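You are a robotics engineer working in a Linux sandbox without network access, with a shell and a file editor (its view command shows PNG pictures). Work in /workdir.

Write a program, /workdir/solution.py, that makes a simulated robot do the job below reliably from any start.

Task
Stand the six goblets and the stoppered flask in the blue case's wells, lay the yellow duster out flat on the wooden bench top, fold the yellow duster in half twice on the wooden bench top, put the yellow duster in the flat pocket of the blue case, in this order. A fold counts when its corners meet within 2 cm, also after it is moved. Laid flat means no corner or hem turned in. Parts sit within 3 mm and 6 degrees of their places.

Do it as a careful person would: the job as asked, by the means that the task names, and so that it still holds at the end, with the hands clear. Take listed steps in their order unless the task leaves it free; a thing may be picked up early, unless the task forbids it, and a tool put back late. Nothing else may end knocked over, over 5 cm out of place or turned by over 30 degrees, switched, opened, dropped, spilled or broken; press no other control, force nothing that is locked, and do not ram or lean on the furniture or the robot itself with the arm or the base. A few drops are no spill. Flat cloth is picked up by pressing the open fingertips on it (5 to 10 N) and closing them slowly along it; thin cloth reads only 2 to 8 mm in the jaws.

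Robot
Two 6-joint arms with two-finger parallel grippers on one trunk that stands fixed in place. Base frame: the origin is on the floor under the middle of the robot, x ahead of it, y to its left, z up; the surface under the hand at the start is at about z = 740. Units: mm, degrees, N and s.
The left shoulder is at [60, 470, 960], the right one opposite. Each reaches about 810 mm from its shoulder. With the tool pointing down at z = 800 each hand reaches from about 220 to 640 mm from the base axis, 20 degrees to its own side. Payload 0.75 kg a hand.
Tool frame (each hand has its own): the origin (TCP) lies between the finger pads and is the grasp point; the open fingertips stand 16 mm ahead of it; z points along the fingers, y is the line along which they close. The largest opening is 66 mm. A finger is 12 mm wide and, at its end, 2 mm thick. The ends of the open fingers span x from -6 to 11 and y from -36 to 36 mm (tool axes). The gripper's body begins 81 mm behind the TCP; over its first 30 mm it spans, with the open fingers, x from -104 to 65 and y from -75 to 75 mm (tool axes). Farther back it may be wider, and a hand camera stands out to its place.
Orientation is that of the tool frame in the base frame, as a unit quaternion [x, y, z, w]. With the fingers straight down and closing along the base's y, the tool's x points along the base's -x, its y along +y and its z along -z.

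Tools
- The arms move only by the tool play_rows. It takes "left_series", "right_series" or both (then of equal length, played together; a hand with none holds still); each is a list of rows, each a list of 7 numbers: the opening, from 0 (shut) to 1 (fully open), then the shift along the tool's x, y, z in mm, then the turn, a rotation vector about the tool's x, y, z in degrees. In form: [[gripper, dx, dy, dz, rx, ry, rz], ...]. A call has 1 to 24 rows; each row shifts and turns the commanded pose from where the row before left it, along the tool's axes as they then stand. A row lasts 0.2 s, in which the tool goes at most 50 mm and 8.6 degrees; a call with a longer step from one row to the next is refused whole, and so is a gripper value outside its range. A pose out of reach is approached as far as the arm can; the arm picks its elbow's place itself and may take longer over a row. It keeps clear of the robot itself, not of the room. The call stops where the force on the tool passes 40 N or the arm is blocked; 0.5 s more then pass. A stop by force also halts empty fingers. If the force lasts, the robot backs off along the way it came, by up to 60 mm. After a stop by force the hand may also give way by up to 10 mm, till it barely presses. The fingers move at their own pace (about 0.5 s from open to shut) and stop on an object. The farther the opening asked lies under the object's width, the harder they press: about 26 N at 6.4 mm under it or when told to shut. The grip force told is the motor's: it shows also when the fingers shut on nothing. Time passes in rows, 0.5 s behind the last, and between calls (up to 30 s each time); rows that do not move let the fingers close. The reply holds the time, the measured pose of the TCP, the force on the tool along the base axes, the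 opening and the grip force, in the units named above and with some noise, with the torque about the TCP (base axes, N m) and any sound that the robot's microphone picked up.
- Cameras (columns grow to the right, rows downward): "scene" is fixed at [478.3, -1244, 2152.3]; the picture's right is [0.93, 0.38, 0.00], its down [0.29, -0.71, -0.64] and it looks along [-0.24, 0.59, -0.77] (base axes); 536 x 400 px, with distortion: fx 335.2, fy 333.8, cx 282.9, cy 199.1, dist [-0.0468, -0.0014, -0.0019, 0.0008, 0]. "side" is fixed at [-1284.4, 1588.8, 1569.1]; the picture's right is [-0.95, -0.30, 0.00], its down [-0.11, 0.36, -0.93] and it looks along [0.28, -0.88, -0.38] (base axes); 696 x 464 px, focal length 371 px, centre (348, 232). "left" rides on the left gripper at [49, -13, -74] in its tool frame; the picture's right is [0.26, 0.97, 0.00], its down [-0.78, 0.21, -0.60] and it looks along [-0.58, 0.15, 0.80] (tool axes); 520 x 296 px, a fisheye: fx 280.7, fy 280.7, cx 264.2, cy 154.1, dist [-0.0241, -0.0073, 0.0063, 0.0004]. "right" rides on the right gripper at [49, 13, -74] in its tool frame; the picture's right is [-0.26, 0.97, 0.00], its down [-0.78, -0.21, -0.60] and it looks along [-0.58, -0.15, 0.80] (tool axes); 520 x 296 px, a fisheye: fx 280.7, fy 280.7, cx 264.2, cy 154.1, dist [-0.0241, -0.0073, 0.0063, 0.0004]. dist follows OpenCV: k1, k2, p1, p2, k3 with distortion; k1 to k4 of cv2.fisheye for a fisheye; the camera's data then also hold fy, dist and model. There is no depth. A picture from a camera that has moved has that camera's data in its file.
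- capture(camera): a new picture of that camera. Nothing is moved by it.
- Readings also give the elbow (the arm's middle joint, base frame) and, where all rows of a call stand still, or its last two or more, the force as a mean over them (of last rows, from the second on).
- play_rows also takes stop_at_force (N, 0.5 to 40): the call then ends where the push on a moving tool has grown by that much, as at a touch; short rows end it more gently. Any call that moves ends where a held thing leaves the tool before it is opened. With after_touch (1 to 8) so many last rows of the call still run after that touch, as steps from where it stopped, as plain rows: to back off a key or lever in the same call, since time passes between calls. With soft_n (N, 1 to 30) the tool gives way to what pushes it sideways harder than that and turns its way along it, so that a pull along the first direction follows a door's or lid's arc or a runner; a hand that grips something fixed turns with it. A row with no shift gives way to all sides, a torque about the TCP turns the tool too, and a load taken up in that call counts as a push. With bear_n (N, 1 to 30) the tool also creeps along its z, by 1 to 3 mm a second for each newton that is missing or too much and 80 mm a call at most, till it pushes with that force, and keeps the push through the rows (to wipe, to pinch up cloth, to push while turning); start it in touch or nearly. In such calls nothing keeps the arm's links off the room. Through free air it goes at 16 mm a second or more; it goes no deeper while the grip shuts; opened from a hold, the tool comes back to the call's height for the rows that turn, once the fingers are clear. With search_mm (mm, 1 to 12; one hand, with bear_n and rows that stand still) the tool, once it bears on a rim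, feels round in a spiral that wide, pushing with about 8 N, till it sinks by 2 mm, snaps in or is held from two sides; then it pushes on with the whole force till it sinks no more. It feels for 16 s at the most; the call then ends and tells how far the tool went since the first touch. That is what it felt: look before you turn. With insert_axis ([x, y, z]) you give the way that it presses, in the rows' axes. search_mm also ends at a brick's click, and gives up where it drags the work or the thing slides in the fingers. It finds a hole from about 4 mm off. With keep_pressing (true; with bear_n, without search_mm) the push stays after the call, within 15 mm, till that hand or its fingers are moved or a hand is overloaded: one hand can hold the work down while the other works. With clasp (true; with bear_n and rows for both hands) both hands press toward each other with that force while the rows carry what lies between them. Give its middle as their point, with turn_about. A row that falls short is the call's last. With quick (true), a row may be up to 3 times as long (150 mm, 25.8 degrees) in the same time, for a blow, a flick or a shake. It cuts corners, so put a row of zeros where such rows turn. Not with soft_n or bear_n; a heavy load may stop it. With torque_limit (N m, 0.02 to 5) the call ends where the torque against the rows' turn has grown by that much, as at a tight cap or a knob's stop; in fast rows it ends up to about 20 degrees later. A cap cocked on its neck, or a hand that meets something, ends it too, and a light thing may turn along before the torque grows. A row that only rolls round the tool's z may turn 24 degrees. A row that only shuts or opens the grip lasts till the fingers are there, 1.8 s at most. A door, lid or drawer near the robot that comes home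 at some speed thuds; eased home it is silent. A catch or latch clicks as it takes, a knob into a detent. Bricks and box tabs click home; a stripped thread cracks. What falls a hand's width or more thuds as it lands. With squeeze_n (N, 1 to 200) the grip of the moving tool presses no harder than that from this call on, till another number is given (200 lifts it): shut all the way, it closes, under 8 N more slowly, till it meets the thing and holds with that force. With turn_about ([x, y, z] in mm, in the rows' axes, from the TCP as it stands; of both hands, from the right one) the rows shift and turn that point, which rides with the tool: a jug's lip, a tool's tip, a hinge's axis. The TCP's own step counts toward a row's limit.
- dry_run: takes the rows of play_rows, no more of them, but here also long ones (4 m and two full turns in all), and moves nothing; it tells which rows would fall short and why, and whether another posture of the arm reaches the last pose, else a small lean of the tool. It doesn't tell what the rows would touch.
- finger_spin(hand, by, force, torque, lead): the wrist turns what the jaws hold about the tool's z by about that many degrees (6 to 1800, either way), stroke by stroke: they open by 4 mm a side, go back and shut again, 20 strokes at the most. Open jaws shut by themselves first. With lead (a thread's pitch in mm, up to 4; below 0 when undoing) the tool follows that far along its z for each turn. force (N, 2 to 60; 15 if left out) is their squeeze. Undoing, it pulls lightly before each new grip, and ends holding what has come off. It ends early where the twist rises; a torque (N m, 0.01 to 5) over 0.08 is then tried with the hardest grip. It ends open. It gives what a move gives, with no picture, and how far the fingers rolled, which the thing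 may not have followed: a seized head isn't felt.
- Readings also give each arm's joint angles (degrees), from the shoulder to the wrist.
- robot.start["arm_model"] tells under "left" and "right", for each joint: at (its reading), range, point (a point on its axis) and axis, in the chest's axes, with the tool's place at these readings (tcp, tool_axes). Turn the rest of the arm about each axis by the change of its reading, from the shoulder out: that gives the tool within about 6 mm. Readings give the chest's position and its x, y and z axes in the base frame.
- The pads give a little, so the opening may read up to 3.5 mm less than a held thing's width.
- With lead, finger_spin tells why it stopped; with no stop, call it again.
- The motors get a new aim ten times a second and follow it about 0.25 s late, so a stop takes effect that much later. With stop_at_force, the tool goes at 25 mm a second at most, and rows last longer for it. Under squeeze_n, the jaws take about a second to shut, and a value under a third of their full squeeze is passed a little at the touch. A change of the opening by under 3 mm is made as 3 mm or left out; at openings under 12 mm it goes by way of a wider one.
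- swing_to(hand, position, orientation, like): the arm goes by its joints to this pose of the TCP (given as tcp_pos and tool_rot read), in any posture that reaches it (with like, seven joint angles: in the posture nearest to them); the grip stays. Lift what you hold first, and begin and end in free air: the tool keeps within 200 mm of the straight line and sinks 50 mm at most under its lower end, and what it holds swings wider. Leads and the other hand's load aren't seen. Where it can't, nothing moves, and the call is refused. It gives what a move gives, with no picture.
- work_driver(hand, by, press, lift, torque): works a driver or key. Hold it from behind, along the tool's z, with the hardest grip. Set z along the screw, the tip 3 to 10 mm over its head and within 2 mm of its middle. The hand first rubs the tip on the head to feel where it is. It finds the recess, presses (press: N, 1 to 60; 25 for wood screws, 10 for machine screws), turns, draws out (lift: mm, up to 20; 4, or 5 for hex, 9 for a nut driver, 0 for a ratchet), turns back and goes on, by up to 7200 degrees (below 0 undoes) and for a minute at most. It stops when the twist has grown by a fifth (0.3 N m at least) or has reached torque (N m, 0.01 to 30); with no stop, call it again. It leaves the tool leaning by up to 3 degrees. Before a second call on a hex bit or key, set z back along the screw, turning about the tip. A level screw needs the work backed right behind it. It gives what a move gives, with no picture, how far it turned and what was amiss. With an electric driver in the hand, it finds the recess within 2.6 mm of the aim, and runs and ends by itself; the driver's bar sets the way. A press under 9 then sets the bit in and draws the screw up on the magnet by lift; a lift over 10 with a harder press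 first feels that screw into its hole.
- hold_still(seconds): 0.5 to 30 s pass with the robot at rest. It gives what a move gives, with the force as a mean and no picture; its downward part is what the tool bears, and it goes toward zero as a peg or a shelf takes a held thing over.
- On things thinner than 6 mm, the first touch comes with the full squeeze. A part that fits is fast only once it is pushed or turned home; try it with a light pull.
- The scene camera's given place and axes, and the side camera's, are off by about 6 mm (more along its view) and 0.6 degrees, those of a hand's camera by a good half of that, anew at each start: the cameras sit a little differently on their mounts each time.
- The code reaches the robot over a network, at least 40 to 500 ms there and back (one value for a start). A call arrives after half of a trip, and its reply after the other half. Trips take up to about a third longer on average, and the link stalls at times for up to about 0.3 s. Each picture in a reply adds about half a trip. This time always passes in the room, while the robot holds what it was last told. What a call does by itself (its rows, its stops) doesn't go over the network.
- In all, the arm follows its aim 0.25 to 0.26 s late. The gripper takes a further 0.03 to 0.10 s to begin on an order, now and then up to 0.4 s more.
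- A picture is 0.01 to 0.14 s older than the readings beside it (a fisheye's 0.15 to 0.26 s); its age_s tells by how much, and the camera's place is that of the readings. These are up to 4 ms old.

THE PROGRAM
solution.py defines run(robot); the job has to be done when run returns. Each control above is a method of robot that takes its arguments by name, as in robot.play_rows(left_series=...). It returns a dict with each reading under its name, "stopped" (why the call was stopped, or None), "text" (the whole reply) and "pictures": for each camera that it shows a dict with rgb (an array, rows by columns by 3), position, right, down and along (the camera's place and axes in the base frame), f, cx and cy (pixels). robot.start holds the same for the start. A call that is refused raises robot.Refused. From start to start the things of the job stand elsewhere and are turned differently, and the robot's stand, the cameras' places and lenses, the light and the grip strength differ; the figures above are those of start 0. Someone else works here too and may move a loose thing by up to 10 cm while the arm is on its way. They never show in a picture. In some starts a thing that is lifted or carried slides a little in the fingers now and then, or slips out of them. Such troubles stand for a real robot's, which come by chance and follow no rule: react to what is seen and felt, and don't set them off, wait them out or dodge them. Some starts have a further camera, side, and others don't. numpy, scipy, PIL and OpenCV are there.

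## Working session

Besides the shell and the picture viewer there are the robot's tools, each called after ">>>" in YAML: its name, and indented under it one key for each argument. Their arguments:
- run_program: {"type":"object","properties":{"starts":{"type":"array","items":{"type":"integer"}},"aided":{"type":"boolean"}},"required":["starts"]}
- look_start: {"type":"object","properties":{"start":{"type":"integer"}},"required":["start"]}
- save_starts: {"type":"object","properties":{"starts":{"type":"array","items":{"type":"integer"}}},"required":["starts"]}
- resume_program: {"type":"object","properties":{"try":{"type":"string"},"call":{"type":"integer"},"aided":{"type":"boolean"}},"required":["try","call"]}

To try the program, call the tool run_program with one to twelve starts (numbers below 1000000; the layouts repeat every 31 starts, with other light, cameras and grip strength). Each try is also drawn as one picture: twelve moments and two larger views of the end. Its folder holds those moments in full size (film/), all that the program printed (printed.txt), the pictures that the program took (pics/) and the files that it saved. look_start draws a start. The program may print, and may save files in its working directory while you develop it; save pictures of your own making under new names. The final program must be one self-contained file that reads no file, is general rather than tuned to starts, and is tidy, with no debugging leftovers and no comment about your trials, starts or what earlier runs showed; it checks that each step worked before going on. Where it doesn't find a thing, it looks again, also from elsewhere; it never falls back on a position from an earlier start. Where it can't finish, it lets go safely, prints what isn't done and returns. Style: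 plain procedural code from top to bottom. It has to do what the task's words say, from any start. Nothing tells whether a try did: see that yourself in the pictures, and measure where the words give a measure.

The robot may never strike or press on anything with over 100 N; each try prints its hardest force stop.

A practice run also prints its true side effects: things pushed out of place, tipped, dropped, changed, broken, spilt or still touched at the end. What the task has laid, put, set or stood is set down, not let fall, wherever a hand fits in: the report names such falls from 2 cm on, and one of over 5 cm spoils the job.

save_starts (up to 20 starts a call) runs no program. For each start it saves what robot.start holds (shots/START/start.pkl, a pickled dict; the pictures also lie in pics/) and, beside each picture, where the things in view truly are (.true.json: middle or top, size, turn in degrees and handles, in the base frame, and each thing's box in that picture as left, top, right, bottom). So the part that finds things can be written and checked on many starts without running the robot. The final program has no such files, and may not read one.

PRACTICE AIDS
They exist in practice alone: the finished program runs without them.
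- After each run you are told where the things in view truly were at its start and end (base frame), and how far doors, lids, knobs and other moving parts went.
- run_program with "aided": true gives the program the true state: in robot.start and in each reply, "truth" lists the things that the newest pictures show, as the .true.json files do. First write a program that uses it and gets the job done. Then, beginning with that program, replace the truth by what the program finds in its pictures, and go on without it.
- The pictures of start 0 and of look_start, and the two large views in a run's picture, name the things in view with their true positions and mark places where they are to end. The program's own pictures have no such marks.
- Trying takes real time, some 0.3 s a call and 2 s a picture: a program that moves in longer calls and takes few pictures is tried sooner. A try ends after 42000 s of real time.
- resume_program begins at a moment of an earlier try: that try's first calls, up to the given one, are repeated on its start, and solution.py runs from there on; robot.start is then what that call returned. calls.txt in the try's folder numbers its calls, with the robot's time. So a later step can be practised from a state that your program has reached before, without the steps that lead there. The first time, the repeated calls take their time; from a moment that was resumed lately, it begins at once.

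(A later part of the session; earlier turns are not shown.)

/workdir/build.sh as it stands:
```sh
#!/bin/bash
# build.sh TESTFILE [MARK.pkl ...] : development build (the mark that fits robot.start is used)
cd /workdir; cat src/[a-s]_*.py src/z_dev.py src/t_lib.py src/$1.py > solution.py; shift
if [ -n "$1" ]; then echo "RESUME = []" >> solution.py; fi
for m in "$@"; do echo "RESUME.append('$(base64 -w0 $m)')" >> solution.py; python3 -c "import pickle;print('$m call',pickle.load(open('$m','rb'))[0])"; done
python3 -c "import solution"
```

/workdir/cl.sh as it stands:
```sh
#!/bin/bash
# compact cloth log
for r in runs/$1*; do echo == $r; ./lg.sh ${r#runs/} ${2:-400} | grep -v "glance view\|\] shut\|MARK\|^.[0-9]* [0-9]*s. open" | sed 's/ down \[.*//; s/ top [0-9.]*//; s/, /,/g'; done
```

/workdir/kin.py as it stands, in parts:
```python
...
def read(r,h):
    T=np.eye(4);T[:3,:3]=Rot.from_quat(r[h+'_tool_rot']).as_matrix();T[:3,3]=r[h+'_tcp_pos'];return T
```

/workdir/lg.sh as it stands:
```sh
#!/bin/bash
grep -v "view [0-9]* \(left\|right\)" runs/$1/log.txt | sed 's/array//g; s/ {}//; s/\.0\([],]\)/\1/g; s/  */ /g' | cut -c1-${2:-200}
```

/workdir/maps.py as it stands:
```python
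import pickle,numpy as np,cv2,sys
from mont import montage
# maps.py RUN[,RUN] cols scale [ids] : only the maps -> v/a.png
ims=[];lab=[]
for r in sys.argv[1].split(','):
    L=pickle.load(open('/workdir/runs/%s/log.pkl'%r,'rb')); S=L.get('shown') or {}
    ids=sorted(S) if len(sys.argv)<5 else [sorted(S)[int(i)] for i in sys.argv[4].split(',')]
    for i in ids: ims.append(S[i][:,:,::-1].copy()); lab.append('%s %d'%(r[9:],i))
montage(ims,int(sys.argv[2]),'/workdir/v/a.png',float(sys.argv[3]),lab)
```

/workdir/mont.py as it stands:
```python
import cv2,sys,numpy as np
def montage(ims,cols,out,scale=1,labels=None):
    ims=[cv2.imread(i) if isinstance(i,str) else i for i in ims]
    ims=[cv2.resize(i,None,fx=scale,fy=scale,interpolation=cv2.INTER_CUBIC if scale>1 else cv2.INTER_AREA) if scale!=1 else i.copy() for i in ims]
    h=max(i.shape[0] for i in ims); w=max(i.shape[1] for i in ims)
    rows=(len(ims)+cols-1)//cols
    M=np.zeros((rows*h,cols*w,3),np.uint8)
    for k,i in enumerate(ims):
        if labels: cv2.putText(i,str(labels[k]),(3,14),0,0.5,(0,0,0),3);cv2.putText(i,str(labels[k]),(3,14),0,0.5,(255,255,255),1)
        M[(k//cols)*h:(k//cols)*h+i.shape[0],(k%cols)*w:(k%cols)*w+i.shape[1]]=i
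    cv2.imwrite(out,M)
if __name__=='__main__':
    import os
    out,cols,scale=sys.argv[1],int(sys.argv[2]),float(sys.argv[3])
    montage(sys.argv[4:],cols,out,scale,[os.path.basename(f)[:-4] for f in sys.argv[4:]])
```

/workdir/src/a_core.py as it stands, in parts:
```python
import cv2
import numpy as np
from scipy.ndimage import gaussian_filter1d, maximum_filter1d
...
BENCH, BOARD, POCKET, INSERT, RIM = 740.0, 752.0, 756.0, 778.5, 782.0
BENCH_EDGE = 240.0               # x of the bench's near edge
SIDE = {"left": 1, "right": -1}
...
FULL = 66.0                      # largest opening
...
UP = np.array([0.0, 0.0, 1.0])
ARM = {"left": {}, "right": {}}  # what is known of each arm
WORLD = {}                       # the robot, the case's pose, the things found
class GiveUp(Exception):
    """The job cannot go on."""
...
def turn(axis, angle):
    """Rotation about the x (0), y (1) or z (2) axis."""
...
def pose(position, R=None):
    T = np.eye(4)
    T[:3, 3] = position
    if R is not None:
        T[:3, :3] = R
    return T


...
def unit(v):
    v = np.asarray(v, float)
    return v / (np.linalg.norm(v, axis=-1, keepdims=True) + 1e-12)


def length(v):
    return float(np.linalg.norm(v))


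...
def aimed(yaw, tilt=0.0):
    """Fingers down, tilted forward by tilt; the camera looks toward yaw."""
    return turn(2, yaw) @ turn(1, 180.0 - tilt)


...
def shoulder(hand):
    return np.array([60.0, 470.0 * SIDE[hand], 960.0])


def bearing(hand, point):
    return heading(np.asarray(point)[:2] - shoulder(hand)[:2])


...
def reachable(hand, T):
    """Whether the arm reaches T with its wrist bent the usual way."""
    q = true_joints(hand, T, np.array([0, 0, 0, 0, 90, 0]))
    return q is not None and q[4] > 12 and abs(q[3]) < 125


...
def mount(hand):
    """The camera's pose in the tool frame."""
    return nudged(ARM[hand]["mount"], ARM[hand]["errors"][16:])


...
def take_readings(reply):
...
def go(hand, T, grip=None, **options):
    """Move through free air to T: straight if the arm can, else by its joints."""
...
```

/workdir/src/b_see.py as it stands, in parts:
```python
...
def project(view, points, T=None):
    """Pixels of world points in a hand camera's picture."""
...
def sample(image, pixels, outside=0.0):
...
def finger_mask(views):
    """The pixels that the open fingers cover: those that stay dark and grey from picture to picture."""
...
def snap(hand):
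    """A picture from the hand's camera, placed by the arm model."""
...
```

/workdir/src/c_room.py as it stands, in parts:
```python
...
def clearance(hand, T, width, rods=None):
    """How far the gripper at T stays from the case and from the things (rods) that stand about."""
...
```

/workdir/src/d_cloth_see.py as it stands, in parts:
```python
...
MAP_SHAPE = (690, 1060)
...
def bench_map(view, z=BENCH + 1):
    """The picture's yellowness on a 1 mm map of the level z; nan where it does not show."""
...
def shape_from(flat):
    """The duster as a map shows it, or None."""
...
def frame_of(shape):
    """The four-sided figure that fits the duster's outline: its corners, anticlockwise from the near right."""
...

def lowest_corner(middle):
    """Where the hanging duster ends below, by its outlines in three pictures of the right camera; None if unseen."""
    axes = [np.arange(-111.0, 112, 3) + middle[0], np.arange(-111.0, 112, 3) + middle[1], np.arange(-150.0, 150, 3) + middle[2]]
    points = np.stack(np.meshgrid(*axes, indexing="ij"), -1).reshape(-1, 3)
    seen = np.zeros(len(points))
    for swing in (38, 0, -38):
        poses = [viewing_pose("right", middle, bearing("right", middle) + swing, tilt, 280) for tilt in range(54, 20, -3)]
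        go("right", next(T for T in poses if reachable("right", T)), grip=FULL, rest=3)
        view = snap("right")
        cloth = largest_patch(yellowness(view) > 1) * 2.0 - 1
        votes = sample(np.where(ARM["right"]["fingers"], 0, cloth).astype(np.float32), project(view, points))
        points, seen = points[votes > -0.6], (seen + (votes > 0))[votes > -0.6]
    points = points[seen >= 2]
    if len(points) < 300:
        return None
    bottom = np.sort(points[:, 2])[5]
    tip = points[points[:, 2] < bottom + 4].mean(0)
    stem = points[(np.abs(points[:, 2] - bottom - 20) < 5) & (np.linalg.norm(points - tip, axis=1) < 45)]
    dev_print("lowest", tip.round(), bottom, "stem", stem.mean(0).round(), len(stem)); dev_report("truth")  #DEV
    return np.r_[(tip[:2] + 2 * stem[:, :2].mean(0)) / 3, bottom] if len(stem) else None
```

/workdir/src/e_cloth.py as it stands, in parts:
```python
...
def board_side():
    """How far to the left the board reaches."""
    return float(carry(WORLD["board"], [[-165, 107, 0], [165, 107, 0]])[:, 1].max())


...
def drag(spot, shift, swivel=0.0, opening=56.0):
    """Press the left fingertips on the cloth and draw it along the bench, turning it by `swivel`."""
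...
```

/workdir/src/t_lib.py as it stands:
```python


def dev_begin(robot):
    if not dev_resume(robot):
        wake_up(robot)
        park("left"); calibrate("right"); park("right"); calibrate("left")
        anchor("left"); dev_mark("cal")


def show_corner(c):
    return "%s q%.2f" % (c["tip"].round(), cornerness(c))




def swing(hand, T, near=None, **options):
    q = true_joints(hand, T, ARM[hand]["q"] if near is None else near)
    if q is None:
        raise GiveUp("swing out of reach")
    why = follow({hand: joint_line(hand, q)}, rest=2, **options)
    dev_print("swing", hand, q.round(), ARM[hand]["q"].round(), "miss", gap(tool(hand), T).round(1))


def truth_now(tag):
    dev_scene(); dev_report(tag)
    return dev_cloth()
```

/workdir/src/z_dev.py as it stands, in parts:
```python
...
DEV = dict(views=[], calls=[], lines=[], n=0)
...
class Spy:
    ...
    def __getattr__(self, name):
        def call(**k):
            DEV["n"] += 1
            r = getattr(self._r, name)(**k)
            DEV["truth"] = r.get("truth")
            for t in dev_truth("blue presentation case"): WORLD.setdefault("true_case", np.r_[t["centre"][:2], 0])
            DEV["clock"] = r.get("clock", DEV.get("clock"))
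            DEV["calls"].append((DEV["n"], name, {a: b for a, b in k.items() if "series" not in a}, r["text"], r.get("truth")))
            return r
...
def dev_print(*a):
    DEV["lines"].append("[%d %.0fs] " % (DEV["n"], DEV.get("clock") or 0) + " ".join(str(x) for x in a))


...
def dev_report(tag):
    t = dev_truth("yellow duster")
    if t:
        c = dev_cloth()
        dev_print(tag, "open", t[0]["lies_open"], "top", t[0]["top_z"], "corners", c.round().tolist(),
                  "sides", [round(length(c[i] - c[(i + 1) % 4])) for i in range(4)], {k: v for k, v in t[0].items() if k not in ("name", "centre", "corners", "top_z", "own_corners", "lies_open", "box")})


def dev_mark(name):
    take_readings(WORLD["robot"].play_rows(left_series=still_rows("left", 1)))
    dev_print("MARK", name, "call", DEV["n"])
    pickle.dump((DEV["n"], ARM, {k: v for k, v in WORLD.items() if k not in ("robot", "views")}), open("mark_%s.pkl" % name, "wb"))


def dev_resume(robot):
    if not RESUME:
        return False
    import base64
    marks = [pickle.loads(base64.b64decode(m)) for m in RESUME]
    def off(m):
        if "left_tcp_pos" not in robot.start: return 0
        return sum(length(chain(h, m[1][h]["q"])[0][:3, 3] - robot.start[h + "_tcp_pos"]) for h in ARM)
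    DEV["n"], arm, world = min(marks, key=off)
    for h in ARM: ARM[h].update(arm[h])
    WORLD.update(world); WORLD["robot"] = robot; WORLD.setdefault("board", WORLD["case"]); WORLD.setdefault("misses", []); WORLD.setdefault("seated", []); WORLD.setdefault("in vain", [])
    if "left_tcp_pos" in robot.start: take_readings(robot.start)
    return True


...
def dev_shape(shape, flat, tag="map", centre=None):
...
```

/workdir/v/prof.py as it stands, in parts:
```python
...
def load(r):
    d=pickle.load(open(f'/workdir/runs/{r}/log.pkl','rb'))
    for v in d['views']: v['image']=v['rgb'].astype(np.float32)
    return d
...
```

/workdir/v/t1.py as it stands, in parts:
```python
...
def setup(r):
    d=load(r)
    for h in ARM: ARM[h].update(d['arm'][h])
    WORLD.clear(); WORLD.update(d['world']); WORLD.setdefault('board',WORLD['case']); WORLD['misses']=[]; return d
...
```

View /workdir/v/a.png

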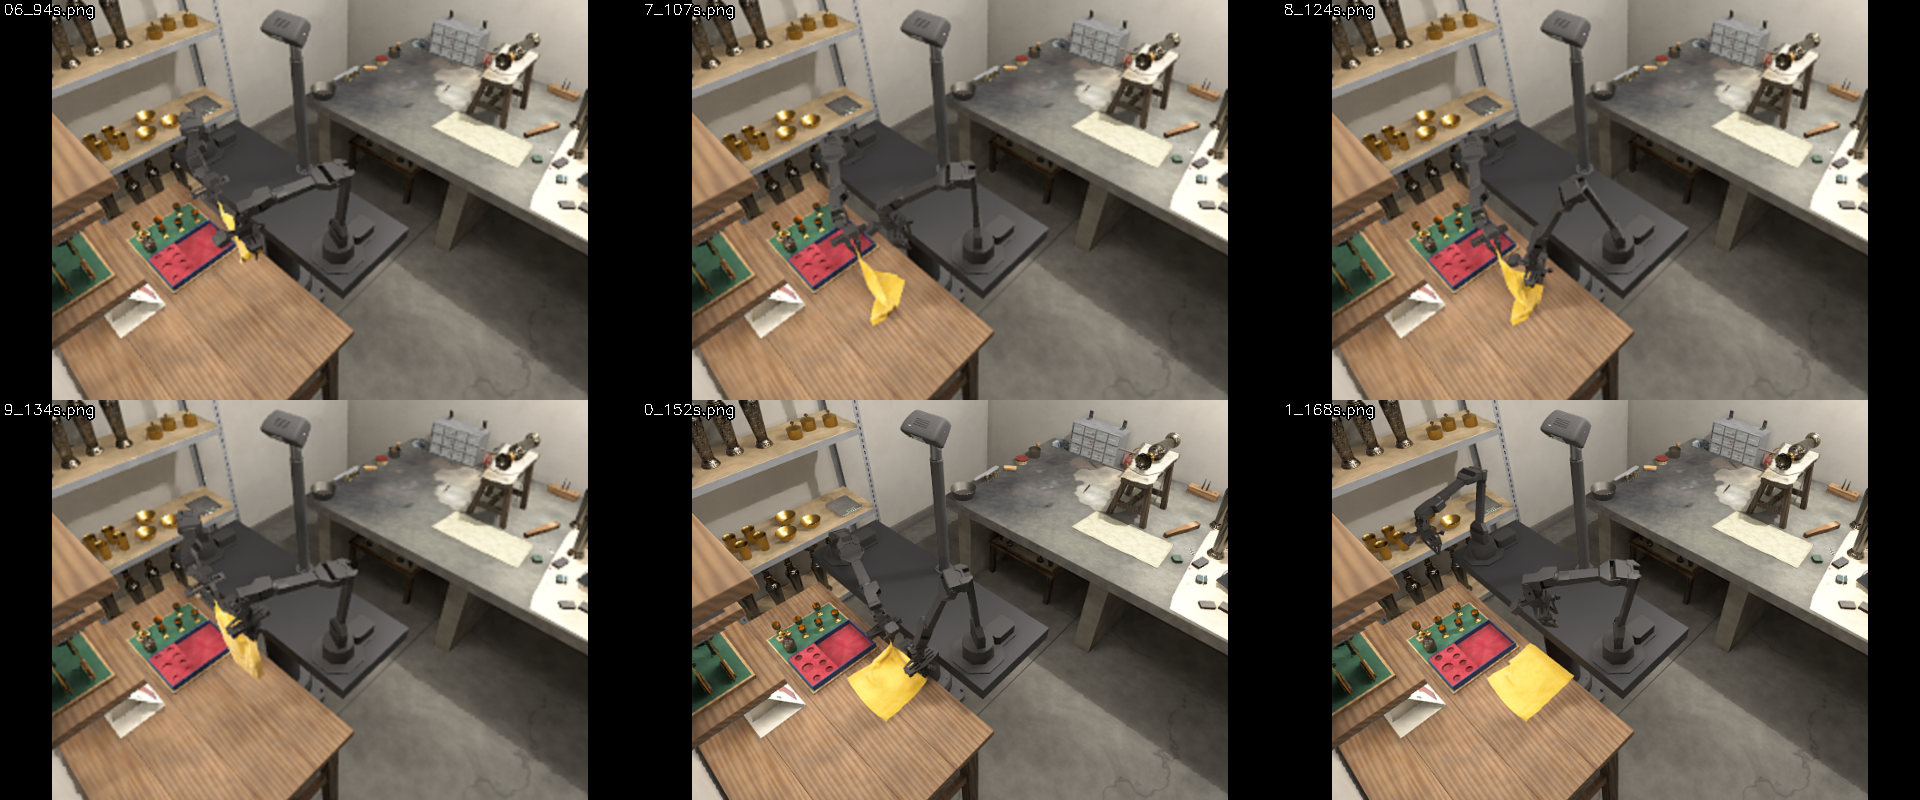

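```bash
cd /workdir && sed -n 1,38p src/b_see.py; grep -n "def snap" -A22 src/b_see.py; grep -n "def viewing_pose" -A32 src/b_see.py; grep -n "def look" -A10 src/b_see.py
```

```text
# ---------------------------------------------------------------- pictures

def told_camera(picture):
    u, _, vt = np.linalg.svd(np.array([picture["right"], picture["down"], picture["along"]]).T)
    return pose(picture["position"], u @ vt)


def project(view, points, T=None):
    """Pixels of world points in a hand camera's picture."""
    T = view["T"] if T is None else T
    c = (np.asarray(points, float) - T[:3, 3]) @ T[:3, :3]
    r = np.hypot(c[..., 0], c[..., 1]) + 1e-9
    a = np.arctan2(r, c[..., 2])
    k, a2 = view["dist"], np.minimum(a * a, 2.0)
    scale = a * (1 + a2 * (k[0] + a2 * (k[1] + a2 * (k[2] + a2 * k[3])))) / r
    return np.stack([view["f"] * scale * c[..., 0] + view["cx"], view["fy"] * scale * c[..., 1] + view["cy"]], -1)


def rays(view, pixels):
    """World directions of pixels."""
    pixels = np.asarray(pixels, float)
    x, y = (pixels[..., 0] - view["cx"]) / view["f"], (pixels[..., 1] - view["cy"]) / view["fy"]
    d = np.hypot(x, y) + 1e-9
    a, k = d, view["dist"]
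    for _ in range(5):
        a2 = a * a
        a = d / (1 + a2 * (k[0] + a2 * (k[1] + a2 * (k[2] + a2 * k[3]))))
    return np.stack([np.sin(a) * x / d, np.sin(a) * y / d, np.cos(a)], -1) @ view["T"][:3, :3].T


def on_level(view, pixels, z):
    """Where the rays of pixels meet the height z."""
    d, eye = rays(view, pixels), view["T"][:3, 3]
    return eye + d * ((z - eye[2]) / np.minimum(d[..., 2], -1e-3))[..., None]


79:def snap(hand):
80-    """A picture from the hand's camera, placed by the arm model."""
81-    view = dict(WORLD["robot"].capture(camera=hand)["pictures"][hand])
82-    arm = ARM[hand]
83-    q = joints_for(hand, told_camera(view) @ inverse(arm["mount"]), arm["q"])
84-    if q is None or np.abs(q - arm["q"]).max() > 3:
85-        q = arm["q"]
86-    view.update(hand=hand, q=q, width=arm["width"], image=view["rgb"].astype(np.float32),
87-                T=camera_model(hand, q)[0], fixed=False)
88-    dev_view(view)  #DEV
89-    return view
90-
91-
92-# ---------------------------------------------------------------- the case as a landmark
93-
94-# The case's frame: origin under its middle, x from the pocket to the wells. The board's is the same until the case shifts.
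95-GOBLET_WELLS = [(118, 72), (60, 72), (60, 24), (118, -72), (60, -24), (60, -72)]
96-FLASK_WELL = (118, 0)
97-WELLS = np.array([(*well, 15.2) for well in GOBLET_WELLS] + [(*FLASK_WELL, 23.3)])
98-SHADES = dict(rim=(85, 100, 160), wall=(25, 25, 50), red=(195, 65, 85), shade=(110, 35, 50),
99-              felt=(65, 130, 95), trim=(190, 150, 100), wood=(160, 122, 88))
100-
101-
280:def viewing_pose(hand, target, yaw, tilt, distance):
281-    """The tool's pose that shows `target` in the open upper middle of its camera's picture."""
282-    R = aimed(yaw, tilt)
283-    sight = R @ unit([-0.40, 0.10 * SIDE[hand], 0.91])
284-    return pose(np.asarray(target) - distance * sight - R @ ARM[hand]["mount"][:3, 3], R)
285-
286-
287-def park(hand):
288-    go(hand, pose([300, 430 * SIDE[hand], 1010], aimed(0)))
289-
290-
291-def recentre(hand):
292-    """Move the case, and all seen by it, so that this arm's base stands where it is told."""
293-    arm = ARM[hand]
294-    level = np.array([1, 1, 0, 0, 0, 0]) * arm["errors"][:6]
295-    level[5] = arm["errors"][5] - SIDE[hand] * arm["errors"][6]
296-    back = inverse(base_error(hand, level))
297-    WORLD["case"] = back @ WORLD["case"]
298-    arm["sightings"] = [(q, back @ T, weight) for q, T, weight in arm["sightings"]]
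299-    arm["errors"][[0, 1, 5, 6]] = 0
300-    fit_errors(hand)
301-
302-
303-def calibrate(hand):
304-    """Find the case and look at it from several sides, to learn how this arm's readings are off."""
305-    for y in (0, 150, -150, 300, -300):
306-        spot = [450, y, RIM] if "case" not in WORLD else carry(WORLD["case"], [0, y / 3, RIM])
307-        T = viewing_pose(hand, spot, bearing(hand, spot) * 0.6, 10, 340)
308-        if not reachable(hand, T):
309-            continue
310-        go(hand, T, grip=FULL, rest=1)
311-        view = snap(hand)
312-        view["board"] = True
276:def look(hand):
277-    return fix_view(snap(hand))
278-
279-
280-def viewing_pose(hand, target, yaw, tilt, distance):
281-    """The tool's pose that shows `target` in the open upper middle of its camera's picture."""
282-    R = aimed(yaw, tilt)
283-    sight = R @ unit([-0.40, 0.10 * SIDE[hand], 0.91])
284-    return pose(np.asarray(target) - distance * sight - R @ ARM[hand]["mount"][:3, 3], R)
285-
286-
```

```bash
cd /workdir/v && grep -n '"fingers"' ../src/b_see.py | head; cat > q2.py <<'E'
from t1 import *
d=setup('047_start5'); WORLD['rods']=[]
v=d['views'][1]; hand='left'
free=cv2.distanceTransform(np.pad(~ARM[hand]['fingers'],1).astype(np.uint8),cv2.DIST_L2,3)[1:-1,1:-1]
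for c,size in (((380,250),(300,300)),((450,330),(300,300)),((320,250),(160,300)),((380,620),(160,160))):
    sq=np.array([(x,y,0) for x in np.linspace(-.5,.5,9) for y in np.linspace(-.5,.5,9) if max(abs(x),abs(y))==.5])*(*size,1)+(*c,BENCH)
    res=[]; t0=time.time()
    for dist in (300,360,420,480,540):
      for ang in (24,34,44,54):
        for lean in (0,10,20,30):
          for sw in (0,-45,45,-90,90,135,-135,180):
            yaw=bearing(hand,c)+sw
            R=aimed(bearing(hand,c),lean)@aimed(0,0).T@turn(2,-bearing(hand,c))@aimed(yaw,-ang)
            sight=R@(np.array([-np.sin(np.radians(ang))*.97,np.sin(np.radians(ang))*.26*SIDE[hand],np.cos(np.radians(ang))]))
            T=pose(np.r_[c,BENCH]-dist*sight-R@ARM[hand]['mount'][:3,3],R)
            m=sample(free,project(v,sq,T@mount(hand)))
            if (m>2).mean()>.85 and reachable(hand,T) and length((T[:3,3]-shoulder(hand))[:2])>215: res.append((round((m>2).mean(),2),-dist-5*lean,dist,ang,lean,sw,round(m.min())))
    print(c,size,round(time.time()-t0,2),sorted(res)[::-1][:6])
E
python q2.py
```

```text
337:    ARM[hand]["fingers"] = finger_mask(views)
(380, 250) (300, 300) 0.09 [(np.float64(1.0), -540, 540, 34, 0, 135, 3), (np.float64(1.0), -540, 540, 34, 0, -135, 3), (np.float64(1.0), -580, 480, 44, 20, -135, 4), (np.float64(1.0), -590, 540, 44, 10, -135, 6), (np.float64(1.0), -590, 540, 34, 10, -135, 9), (np.float64(0.97), -530, 480, 44, 10, -135, 0)]
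(450, 330) (300, 300) 0.08 [(np.float64(1.0), -590, 540, 44, 10, 180, 2), (np.float64(1.0), -590, 540, 44, 10, 90, 5), (np.float64(1.0), -590, 540, 44, 10, -135, 3), (np.float64(1.0), -640, 540, 44, 20, 180, 4), (np.float64(1.0), -640, 540, 44, 20, 90, 12), (np.float64(1.0), -640, 540, 44, 20, -135, 2)]
(320, 250) (160, 300) 0.11 [(np.float64(1.0), -350, 300, 34, 10, 135, 6), (np.float64(1.0), -360, 360, 34, 0, 135, 17), (np.float64(1.0), -360, 360, 34, 0, -45, 17), (np.float64(1.0), -410, 360, 34, 10, 135, 17), (np.float64(1.0), -410, 360, 34, 10, -45, 10), (np.float64(1.0), -420, 420, 44, 0, 135, 5)]
(380, 620) (160, 160) 0.15 [(np.float64(1.0), -300, 300, 44, 0, 135, 5), (np.float64(1.0), -300, 300, 44, 0, 45, 5), (np.float64(1.0), -300, 300, 44, 0, -45, 5), (np.float64(1.0), -300, 300, 44, 0, -135, 5), (np.float64(1.0), -350, 300, 44, 10, 135, 9), (np.float64(1.0), -350, 300, 44, 10, 45, 7)]
```

```bash
cd /workdir && sed -n 215,275p src/b_see.py; sed -n 312,345p src/b_see.py; grep -n "viewing_pose\|steep_view\|survey(\|glance(" src/[a-s]_*.py
```

```text
            fits = 0
    return T, H, fits


def match_case(view):
    """Rough pose of the case as this picture shows it, or None."""
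    step = 5.0
    grid = level_grid(100, 850, -600, 600, 770, step)
    r, g, b = np.moveaxis(sample(view["image"], project(view, grid)), -1, 0)
    lit = np.maximum(np.maximum(r, g), b) > 95
    red = np.where((r > 1.7 * g) & (r > 1.4 * b) & (b > 0.9 * g) & lit, 1.0, -0.7 * lit).astype(np.float32)
    green = ((g > 1.25 * r) & (g > 1.05 * b) & (g > 50)).astype(np.float32)
    patch, best = level_grid(-330, 331, -330, 331, 0, step), (0, None)
    for yaw in range(-180, 180, 4):
        x, y, _ = np.moveaxis(patch @ turn(2, yaw), -1, 0)
        lining = (np.abs(x) < 151) & (np.abs(y) < 96)
        border = (np.abs(x) < 185) & (np.abs(y) < 130) & ~lining
        felt = (np.abs(x) < 159) & (y < -100) & (y > -287)
        score = sum(cv2.filter2D(layer, -1, kernel.astype(np.float32), borderType=cv2.BORDER_CONSTANT)
                    for layer, kernel in ((red, lining), (-np.maximum(red, 0), border), (0.5 * green, felt)))
        at = np.unravel_index(score.argmax(), score.shape)
        if score[at] > best[0]:
            best = (score[at], pose([*grid[at][:2], 0], turn(2, yaw)))
    return best[1] if best[0] > 1200 else None


POSE_NOISE = np.diag(np.array([0.6, 0.6, 0.7, 0.12, 0.12, 0.12]) ** 2)


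def fix_view(view, guess=None):
    """Correct a picture's pose by the case, if it shows, and learn the arm's errors from it."""
    hand = view["hand"]
    C, J = camera_model(hand, view["q"])
    T, H, fits = track_case(view, C if guess is None else guess, J @ ARM[hand]["doubt"] @ J.T + 3 * POSE_NOISE)
    view.update(T=C, fixed=fits >= (40 if len(ARM[hand]["sightings"]) > 3 else 120))
    if view["fixed"]:
        view["T"] = T
        if fits >= 90:
            weight = np.linalg.inv(np.linalg.inv(H + 1e-6 * np.eye(6)) + POSE_NOISE)
            ARM[hand]["sightings"] = (ARM[hand]["sightings"] + [(view["q"], T, weight)])
            fit_errors(hand)
    dev_print("view", view.get("id"), hand, "fits", fits, "off", gap(T, C).round(1))  #DEV
    return view


def follow_case(view, spread):
    """Correct a picture's pose by the case, which may have shifted by about `spread`; returns the edges that fit."""
    C, case = view["T"], WORLD["case"]
    J = np.eye(6)[:, [0, 1, 5]]
    J[:3, 2] = np.radians(np.cross(UP, C[:3, 3] - case[:3, 3]))
    free = np.diag([1, 1, 0.05]) * spread ** 2
    doubt = POSE_NOISE + J @ free @ J.T
    T, _, fits = track_case(view, C, doubt)
    if fits >= 25:
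        x, y, yaw = -free @ J.T @ np.linalg.solve(doubt, gap(T, C))
        WORLD["case"] = nudged(case, np.array([x, y, 0, 0, 0, yaw]))
        view["T"] = WORLD["case"] @ inverse(case) @ T
    dev_print("case", view.get("id"), "fits", fits, "moved", gap(WORLD["case"], WORLD["board"])[[0, 1, 5]].round(1), "camera", gap(view["T"], C).round(1)); view["case"] = WORLD["case"]  #DEV
    return fits


        view["board"] = True
        seen = match_case(view)
        if seen is None:
            continue
        known = "case" in WORLD
        WORLD.setdefault("case", seen)
        if fix_view(view, WORLD["case"] @ inverse(seen) @ view["T"])["fixed"]:
            break
        if not known:
            del WORLD["case"]
    else:
        raise GiveUp("the blue case was not found")
    middle, views = carry(WORLD["case"], [20, -20, RIM]), [view]
    for swing, tilt, distance in ((-30, 10, 300), (-55, -5, 260), (-10, 30, 260), (25, 25, 330),
                                  (60, 5, 280), (15, -8, 230), (-5, 5, 360)):
        for more in (0, 8, 16, 24, 32):
            T = viewing_pose(hand, middle, bearing(hand, middle) - SIDE[hand] * swing, tilt + more, distance)
            if T[2, 3] > 915 and reachable(hand, T):
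                go(hand, T, rest=1)
                views.append(snap(hand))
                views[-1]["board"] = True
                fix_view(views[-1])
                break
    if len(ARM[hand]["sightings"]) < 4:
        raise GiveUp("the %s camera does not make out the case" % hand)
    ARM[hand]["fingers"] = finger_mask(views)
    if not ARM[OTHER[hand]]["sightings"]:
        recentre(hand)
        WORLD["board"] = WORLD["case"]
src/b_see.py:280:def viewing_pose(hand, target, yaw, tilt, distance):
src/b_see.py:307:        T = viewing_pose(hand, spot, bearing(hand, spot) * 0.6, 10, 340)
src/b_see.py:328:            T = viewing_pose(hand, middle, bearing(hand, middle) - SIDE[hand] * swing, tilt + more, distance)
src/d_cloth_see.py:127:def steep_view(hand, spot, distance, turned=0.0):
src/d_cloth_see.py:132:            T = viewing_pose(hand, target, bearing(hand, target) + turned + SIDE[hand] * swing, tilt, distance)
src/d_cloth_see.py:138:def glance(hand, spot, distance=270.0):
src/d_cloth_see.py:140:    T = steep_view(hand, spot, distance)
src/d_cloth_see.py:150:def survey(spot):
src/d_cloth_see.py:154:        T = steep_view("left", spot, 400)
src/d_cloth_see.py:176:        poses = [viewing_pose("right", middle, bearing("right", middle) + swing, tilt, 280) for tilt in range(54, 20, -3)]
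src/f_flat.py:173:        shape = glance("left", (BENCH_EDGE + 10, y + 150))
src/h_set.py:179:        poses = [viewing_pose("right", spot, yaw, tilt, distance) for tilt in range(-15, 45, 5)]
```

```bash
cd /workdir && python - <<'E'
p='src/d_cloth_see.py'; s=open(p).read()
a=s.index("def steep_view"); b=s.index("def lowest_corner")
s=s[:a]+'''def box_round(spot, size):
    """Points along the sides of a square."""
    steps = np.linspace(-size / 2, size / 2, 7)
    return np.array([(x, y) for x in steps for y in steps if size / 2 in (abs(x), abs(y))]) + np.asarray(spot)[:2]


def overhead(points, twist):
    """The pose from which the left camera shows most of these places of the bench, as much from above as it can."""
    arm, points = ARM["left"], np.c_[points, np.full(len(points), BENCH)]
    free = cv2.distanceTransform(np.pad(~arm["fingers"], 1).astype(np.uint8), cv2.DIST_L2, 3)[1:-1, 1:-1]
    middle, plans = (points.min(0) + points.max(0)) / 2, []
    for distance, slant, lean, swing in product(range(280, 581, 60), (24, 34, 44), (0, 10, 20, 30), range(-twist, twist + 1, 45)):
        R = aimed(bearing("left", middle), lean) @ turn(2, swing) @ turn(1, slant)
        sight = R @ turn(2, -15) @ turn(1, -slant) @ UP
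        T = pose(middle - distance * sight - R @ arm["mount"][:3, 3], R)
        shown = np.minimum(sample(free, project(arm["lens"], points, T @ arm["mount"])), 8).mean() / 8
        plans.append((distance / 60 + lean / 6 + abs(swing) / 90 - 100 * shown, T))
    for _, T in sorted(plans, key=lambda plan: plan[0]):
        if reachable("left", T) and length((T[:3, 3] - shoulder("left"))[:2]) > 215 and clearance("left", T, FULL) > 30:
            return T
    raise GiveUp("the left camera cannot be brought over the duster")


def glance(points, twist=135):
    """A map from one picture of these places."""
    go("left", overhead(points, twist), grip=FULL, rest=2)
    return bench_map(snap("left"))


def survey(points):
    """Map the duster, which is expected within these places; look again wherever its outline is hidden."""
    flat, shape = np.full(MAP_SHAPE, np.nan, np.float32), None
    for _ in range(4):
        flat = np.where(np.isnan(flat), glance(points), flat)
        shape = shape_from(flat)
        if shape is None or shape["doubtful"].sum() < 6:
            break
        hidden = shape["outline"][shape["doubtful"]]
        points = box_round(hidden[np.argsort(np.linalg.norm(hidden - hidden[0], axis=1))[len(hidden) // 3]], 220)
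    dev_shape(shape, flat)  #DEV
    return shape


'''+s[b:]
open(p,'w').write(s)
p='src/a_core.py'; s=open(p).read()
s=s.replace("import cv2\n","from itertools import product\n\nimport cv2\n",1)
open(p,'w').write(s)
p='src/b_see.py'; s=open(p).read()
s=s.replace("""    ARM[hand]["fingers"] = finger_mask(views)
""","""    ARM[hand].update(fingers=finger_mask(views), lens={key: view[key] for key in ("f", "fy", "cx", "cy", "dist")})
""")
open(p,'w').write(s)
p='src/f_flat.py'; s=open(p).read()
s=s.replace("""shape = glance("left", (BENCH_EDGE + 10, y + 150))""","""shape = shape_from(glance(box_round((BENCH_EDGE + 50, y + 150), 150), twist=45))
        dev_shape(shape, None, "glance")  #DEV""")
open(p,'w').write(s)
p='src/z_dev.py'; s=open(p).read()
s=s.replace("""take_readings(robot.start)
    return True""","""take_readings(robot.start)
    if "lens" not in ARM["left"]: v = snap("left"); ARM["left"]["lens"] = {k: v[k] for k in ("f", "fy", "cx", "cy", "dist")}; DEV["views"].clear()
    return True""")
open(p,'w').write(s)
E
cat > src/t_iron.py <<'E'

def check(shape, tag):
    shape = survey(box_round(shape["middle"], 310))
    fr = frame_of(shape); dev_report(tag)
    dev_print("frame", fr.round().tolist(), [round(length(fr[i] - fr[i - 1])) for i in (1, 2, 3, 0)])
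    return shape, fr

def main(robot):
    dev_begin(robot)
    shape, fr = check(dict(middle=(370, board_side() + 155)), "begin")
    if board_side() > 50:
        moves = [(1, (55, 0)), (2, (0, 45)), (3, (-35, 0))]
    else:
        moves = [(2, (45, 45)), (1, (50, 0)), (2, (0, 50))]
    for k, shift in moves:
        spot = fr[k] + 60 * unit(fr.mean(0) - fr[k])
        drag(spot, np.array(shift, float))
        shape, fr = check(dict(middle=shape["middle"] + shift), "drag")
    dev_mark("ironed")
E
./build.sh t_iron runs/047_start5/mark_flat.pkl runs/048_start0/mark_flat.pkl
```

```text
runs/047_start5/mark_flat.pkl call 94
runs/048_start0/mark_flat.pkl call 93
```

>>> resume_program:
  try: "047_start5"
  call: 94
  aided: true

```text
start 5: the program ran to its end; ended at 227 s after 27 calls; force stops 0; side effects: none; picture: runs/049_start5/film.png
truly, at the start (base frame, mm): small goblet middle [320.0, -175.0, 782.0], turned -90.0 degrees; small goblet middle [544.0, -304.0, 782.0], turned 91.0 degrees; small goblet middle [402.0, -183.0, 782.0], turned 148.0 degrees; small goblet middle [356.0, -273.0, 782.0], turned -117.0 degrees; small goblet middle [473.0, -201.0, 782.0], turned 78.0 degrees; small goblet middle [460.0, -260.0, 782.0], turned -90.0 degrees; engraved flask middle [555.0, -175.0, 805.0], turned -90.0 degrees; flask stopper middle [523.0, -251.0, 771.0], turned -90.0 degrees; yellow duster middle [470.0, 350.0, 756.0], its own corners [[368.0, 333.0, 741.0], [398.0, 370.0, 766.0], [571.0, 409.0, 741.0], [481.0, 261.0, 741.0]], 28% lying open; wooden bench top top [630.0, 110.0, 740.0], turned 90.0 degrees; flat pocket of the blue case top [385.0, -17.0, 756.0], turned 90.0 degrees; goblet set board middle [445.0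, -110.0, 753.0], turned -90.0 degrees; blue presentation case middle [445.0, -17.0, 767.0], turned -90.0 degrees
truly, at the end (base frame, mm): small goblet middle [320.0, -175.0, 782.0], turned -90.0 degrees; small goblet middle [544.0, -304.0, 782.0], turned 91.0 degrees; small goblet middle [402.0, -183.0, 782.0], turned 148.0 degrees; small goblet middle [356.0, -273.0, 782.0], turned -117.0 degrees; small goblet middle [473.0, -201.0, 782.0], turned 78.0 degrees; small goblet middle [460.0, -260.0, 782.0], turned -90.0 degrees; engraved flask middle [555.0, -175.0, 805.0], turned -90.0 degrees; flask stopper middle [523.0, -251.0, 771.0], turned -90.0 degrees; yellow duster middle [393.0, 271.0, 742.0], its own corners [[295.0, 103.0, 741.0], [232.0, 365.0, 741.0], [489.0, 437.0, 741.0], [546.0, 171.0, 752.0]], 97% lying open; wooden bench top top [630.0, 110.0, 740.0], turned 90.0 degrees; flat pocket of the blue case top [385.0, -17.0, 756.0], turned 90.0 degrees; goblet set board middle [445.0, -110.0, 753.0], turned -90.0 degrees
```

>>> resume_program:
  try: "048_start0"
  call: 93
  aided: true

```text
refused: call: 1 to 92 in that try
```

```bash
cd /workdir && python - <<'E'
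p='src/z_dev.py'; s=open(p).read()
s=s.replace("""            DEV["n"] += 1
            r = getattr(self._r, name)(**k)
""","""            r = getattr(self._r, name)(**k)
            DEV["n"] += 1
""")
open(p,'w').write(s)
import pickle
m=pickle.load(open('runs/048_start0/mark_flat.pkl','rb')); pickle.dump((92,)+m[1:],open('runs/048_start0/mark_flat.pkl','wb'))
E
./build.sh t_iron runs/048_start0/mark_flat.pkl
```

```text
runs/048_start0/mark_flat.pkl call 92
```

>>> resume_program:
  try: "048_start0"
  call: 92
  aided: true

```text
start 0: the program ran to its end; ended at 239 s after 31 calls; force stops 0; side effects: none; picture: runs/050_start0/film.png
truly, at the start (base frame, mm): small goblet middle [298.0, -294.0, 782.0], turned -166.0 degrees; small goblet middle [320.0, -360.0, 782.0], turned -90.0 degrees; small goblet middle [403.0, -401.0, 782.0], turned -44.0 degrees; small goblet middle [371.0, -333.0, 782.0], turned 104.0 degrees; small goblet middle [476.0, -309.0, 782.0], turned 21.0 degrees; small goblet middle [460.0, -360.0, 782.0], turned -90.0 degrees; engraved flask middle [555.0, -275.0, 805.0], turned -90.0 degrees; flask stopper middle [586.0, -402.0, 771.0], turned -147.0 degrees; yellow duster middle [487.0, 283.0, 756.0], its own corners [[417.0, 275.0, 741.0], [419.0, 335.0, 764.0], [610.0, 336.0, 741.0], [460.0, 209.0, 745.0]], 25% lying open; wooden bench top top [630.0, 10.0, 740.0], turned 90.0 degrees; flat pocket of the blue case top [384.0, -117.0, 756.0], turned 90.0 degrees; goblet set board middle [445.0, -210.0, 753.0], turned -90.0 degrees; blue presentation case middle [445.0, -117.0, 767.0], turned -90.0 degrees; goblet set leaflet middle [797.0, -202.0, 873.0], turned -97.0 degrees
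truly, at the end (base frame, mm): small goblet middle [298.0, -294.0, 782.0], turned -166.0 degrees; small goblet middle [320.0, -360.0, 782.0], turned -90.0 degrees; small goblet middle [403.0, -401.0, 782.0], turned -44.0 degrees; small goblet middle [371.0, -333.0, 782.0], turned 104.0 degrees; small goblet middle [476.0, -309.0, 782.0], turned 21.0 degrees; small goblet middle [460.0, -360.0, 782.0], turned -90.0 degrees; engraved flask middle [555.0, -275.0, 805.0], turned -90.0 degrees; flask stopper middle [586.0, -402.0, 771.0], turned -147.0 degrees; yellow duster middle [446.0, 216.0, 741.0], its own corners [[318.0, 78.0, 741.0], [303.0, 333.0, 741.0], [571.0, 367.0, 741.0], [588.0, 93.0, 741.0]], 97% lying open; wooden bench top top [630.0, 10.0, 740.0], turned 90.0 degrees; flat pocket of the blue case top [384.0, -117.0, 756.0], turned 90.0 degrees; goblet set board middle [445.0, -210.0, 753.0], turned -90.0 degrees; blue presentation case middle [445.0, -117.0, 767.0], turned -90.0 degrees
```

```bash
cd /workdir && ./cl.sh 049; ./cl.sh 050; python maps.py 049_start5,050_start0 4 1 && echo ok
```

```text
== runs/049_start5
[97 174s] map view 0 n 1 area 73306.0 open 0.93
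[97 174s] begin open 0.93 corners [[228,103,741],[212,371,738],[477,395,741],[470,123,753]] sides [268,266,272,243]
[97 174s] frame [[222,97],[483,126],[490,394],[202,373]] [263,268,288,277]
[100 183s] drag [439. 167.] [55. 0.] 0 miss [-1.6 -5.8 -2.2 -0. 0. -0.3] [-10.8 5.8 6.2]
[105 192s] map view 1 n 1 area 75495.0 open 0.95
[105 192s] drag open 0.95 corners [[272,91,741],[248,354,741],[510,391,741],[526,119,752]] sides [264,264,273,256]
[105 192s] frame [[271,92],[545,120],[523,393],[247,360]] [275,274,278,269]
[108 200s] drag [485. 347.] [ 0. 45.] 0 miss [ 7.7 -11.3 -1.3 -0.8 -2. -0.3] [ 8.1 -4.4 8.7]
[112 206s] map view 2 n 1 area 75852.0 open 0.96
[112 206s] drag open 0.96 corners [[293,112,741],[254,372,741],[515,428,741],[546,157,752]] sides [264,267,273,258]
[112 206s] frame [[293,110],[562,155],[523,434],[253,378]] [272,282,276,271]
[115 217s] drag [303. 344.] [-35. 0.] 0 miss [ 8.4 -1.7 -0.6 -0.7 -1.7 -0.6] [ 8.2 -1.3 9.6]
[120 226s] map view 3 n 1 area 77079.0 open 0.97
[120 226s] drag open 0.97 corners [[292,105,741],[227,366,741],[484,440,741],[542,174,752]] sides [269,267,272,260]
[120 226s] frame [[292,102],[558,172],[492,445],[227,372]] [275,280,275,278]
[121 227s] real time 91
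== runs/050_start0
[95 176s] map view 0 n 1 area 68826.0 open 0.88
[95 176s] begin open 0.88 corners [[276,91,742],[228,299,741],[495,298,741],[472,25,741]] sides [213,267,274,207]
[95 176s] frame [[217,58],[476,14],[502,298],[228,306]] [263,286,274,248]
[99 189s] drag [457. 259.] [45. 45.] 0 miss [ 0.7 -5.7 -1.6 -0.2 -0.5 0.1] [-12.7 3.3 7.6]
[104 199s] map view 1 n 1 area 72570.0 open 0.92
[104 199s] drag open 0.92 corners [[242,109,747],[265,339,741],[536,337,741],[505,63,741]] sides [232,271,275,268]
[104 199s] frame [[256,92],[511,54],[543,339],[263,344]] [258,287,280,252]
[108 211s] drag [474. 102.] [50. 0.] 0 miss [ 1.5 -4. -1.5 -0.6 -0.5 -0.1] [-17.9 14. 6.9]
[113 220s] map view 2 n 1 area 76241.0 open 0.97
[113 220s] drag open 0.97 corners [[290,62,741],[285,320,741],[556,339,741],[559,64,741]] sides [258,271,275,269]
[113 220s] frame [[291,52],[567,60],[561,340],[285,323]] [276,280,277,271]
[116 228s] drag [520. 296.] [ 0. 50.] 0 miss [ 11.4 -15.2 -0.7 -1. -2.9 -0.7] [ 9.5 -7.1 9.1]
[122 238s] map view 4 n 2 area 75559.0 open 0.97
[122 238s] drag open 0.97 corners [[308,84,741],[289,339,741],[556,377,741],[578,103,741]] sides [255,270,275,270]
[122 238s] frame [[314,74],[584,98],[561,379],[288,343]] [271,282,275,270]
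[123 239s] real time 99
ok
```

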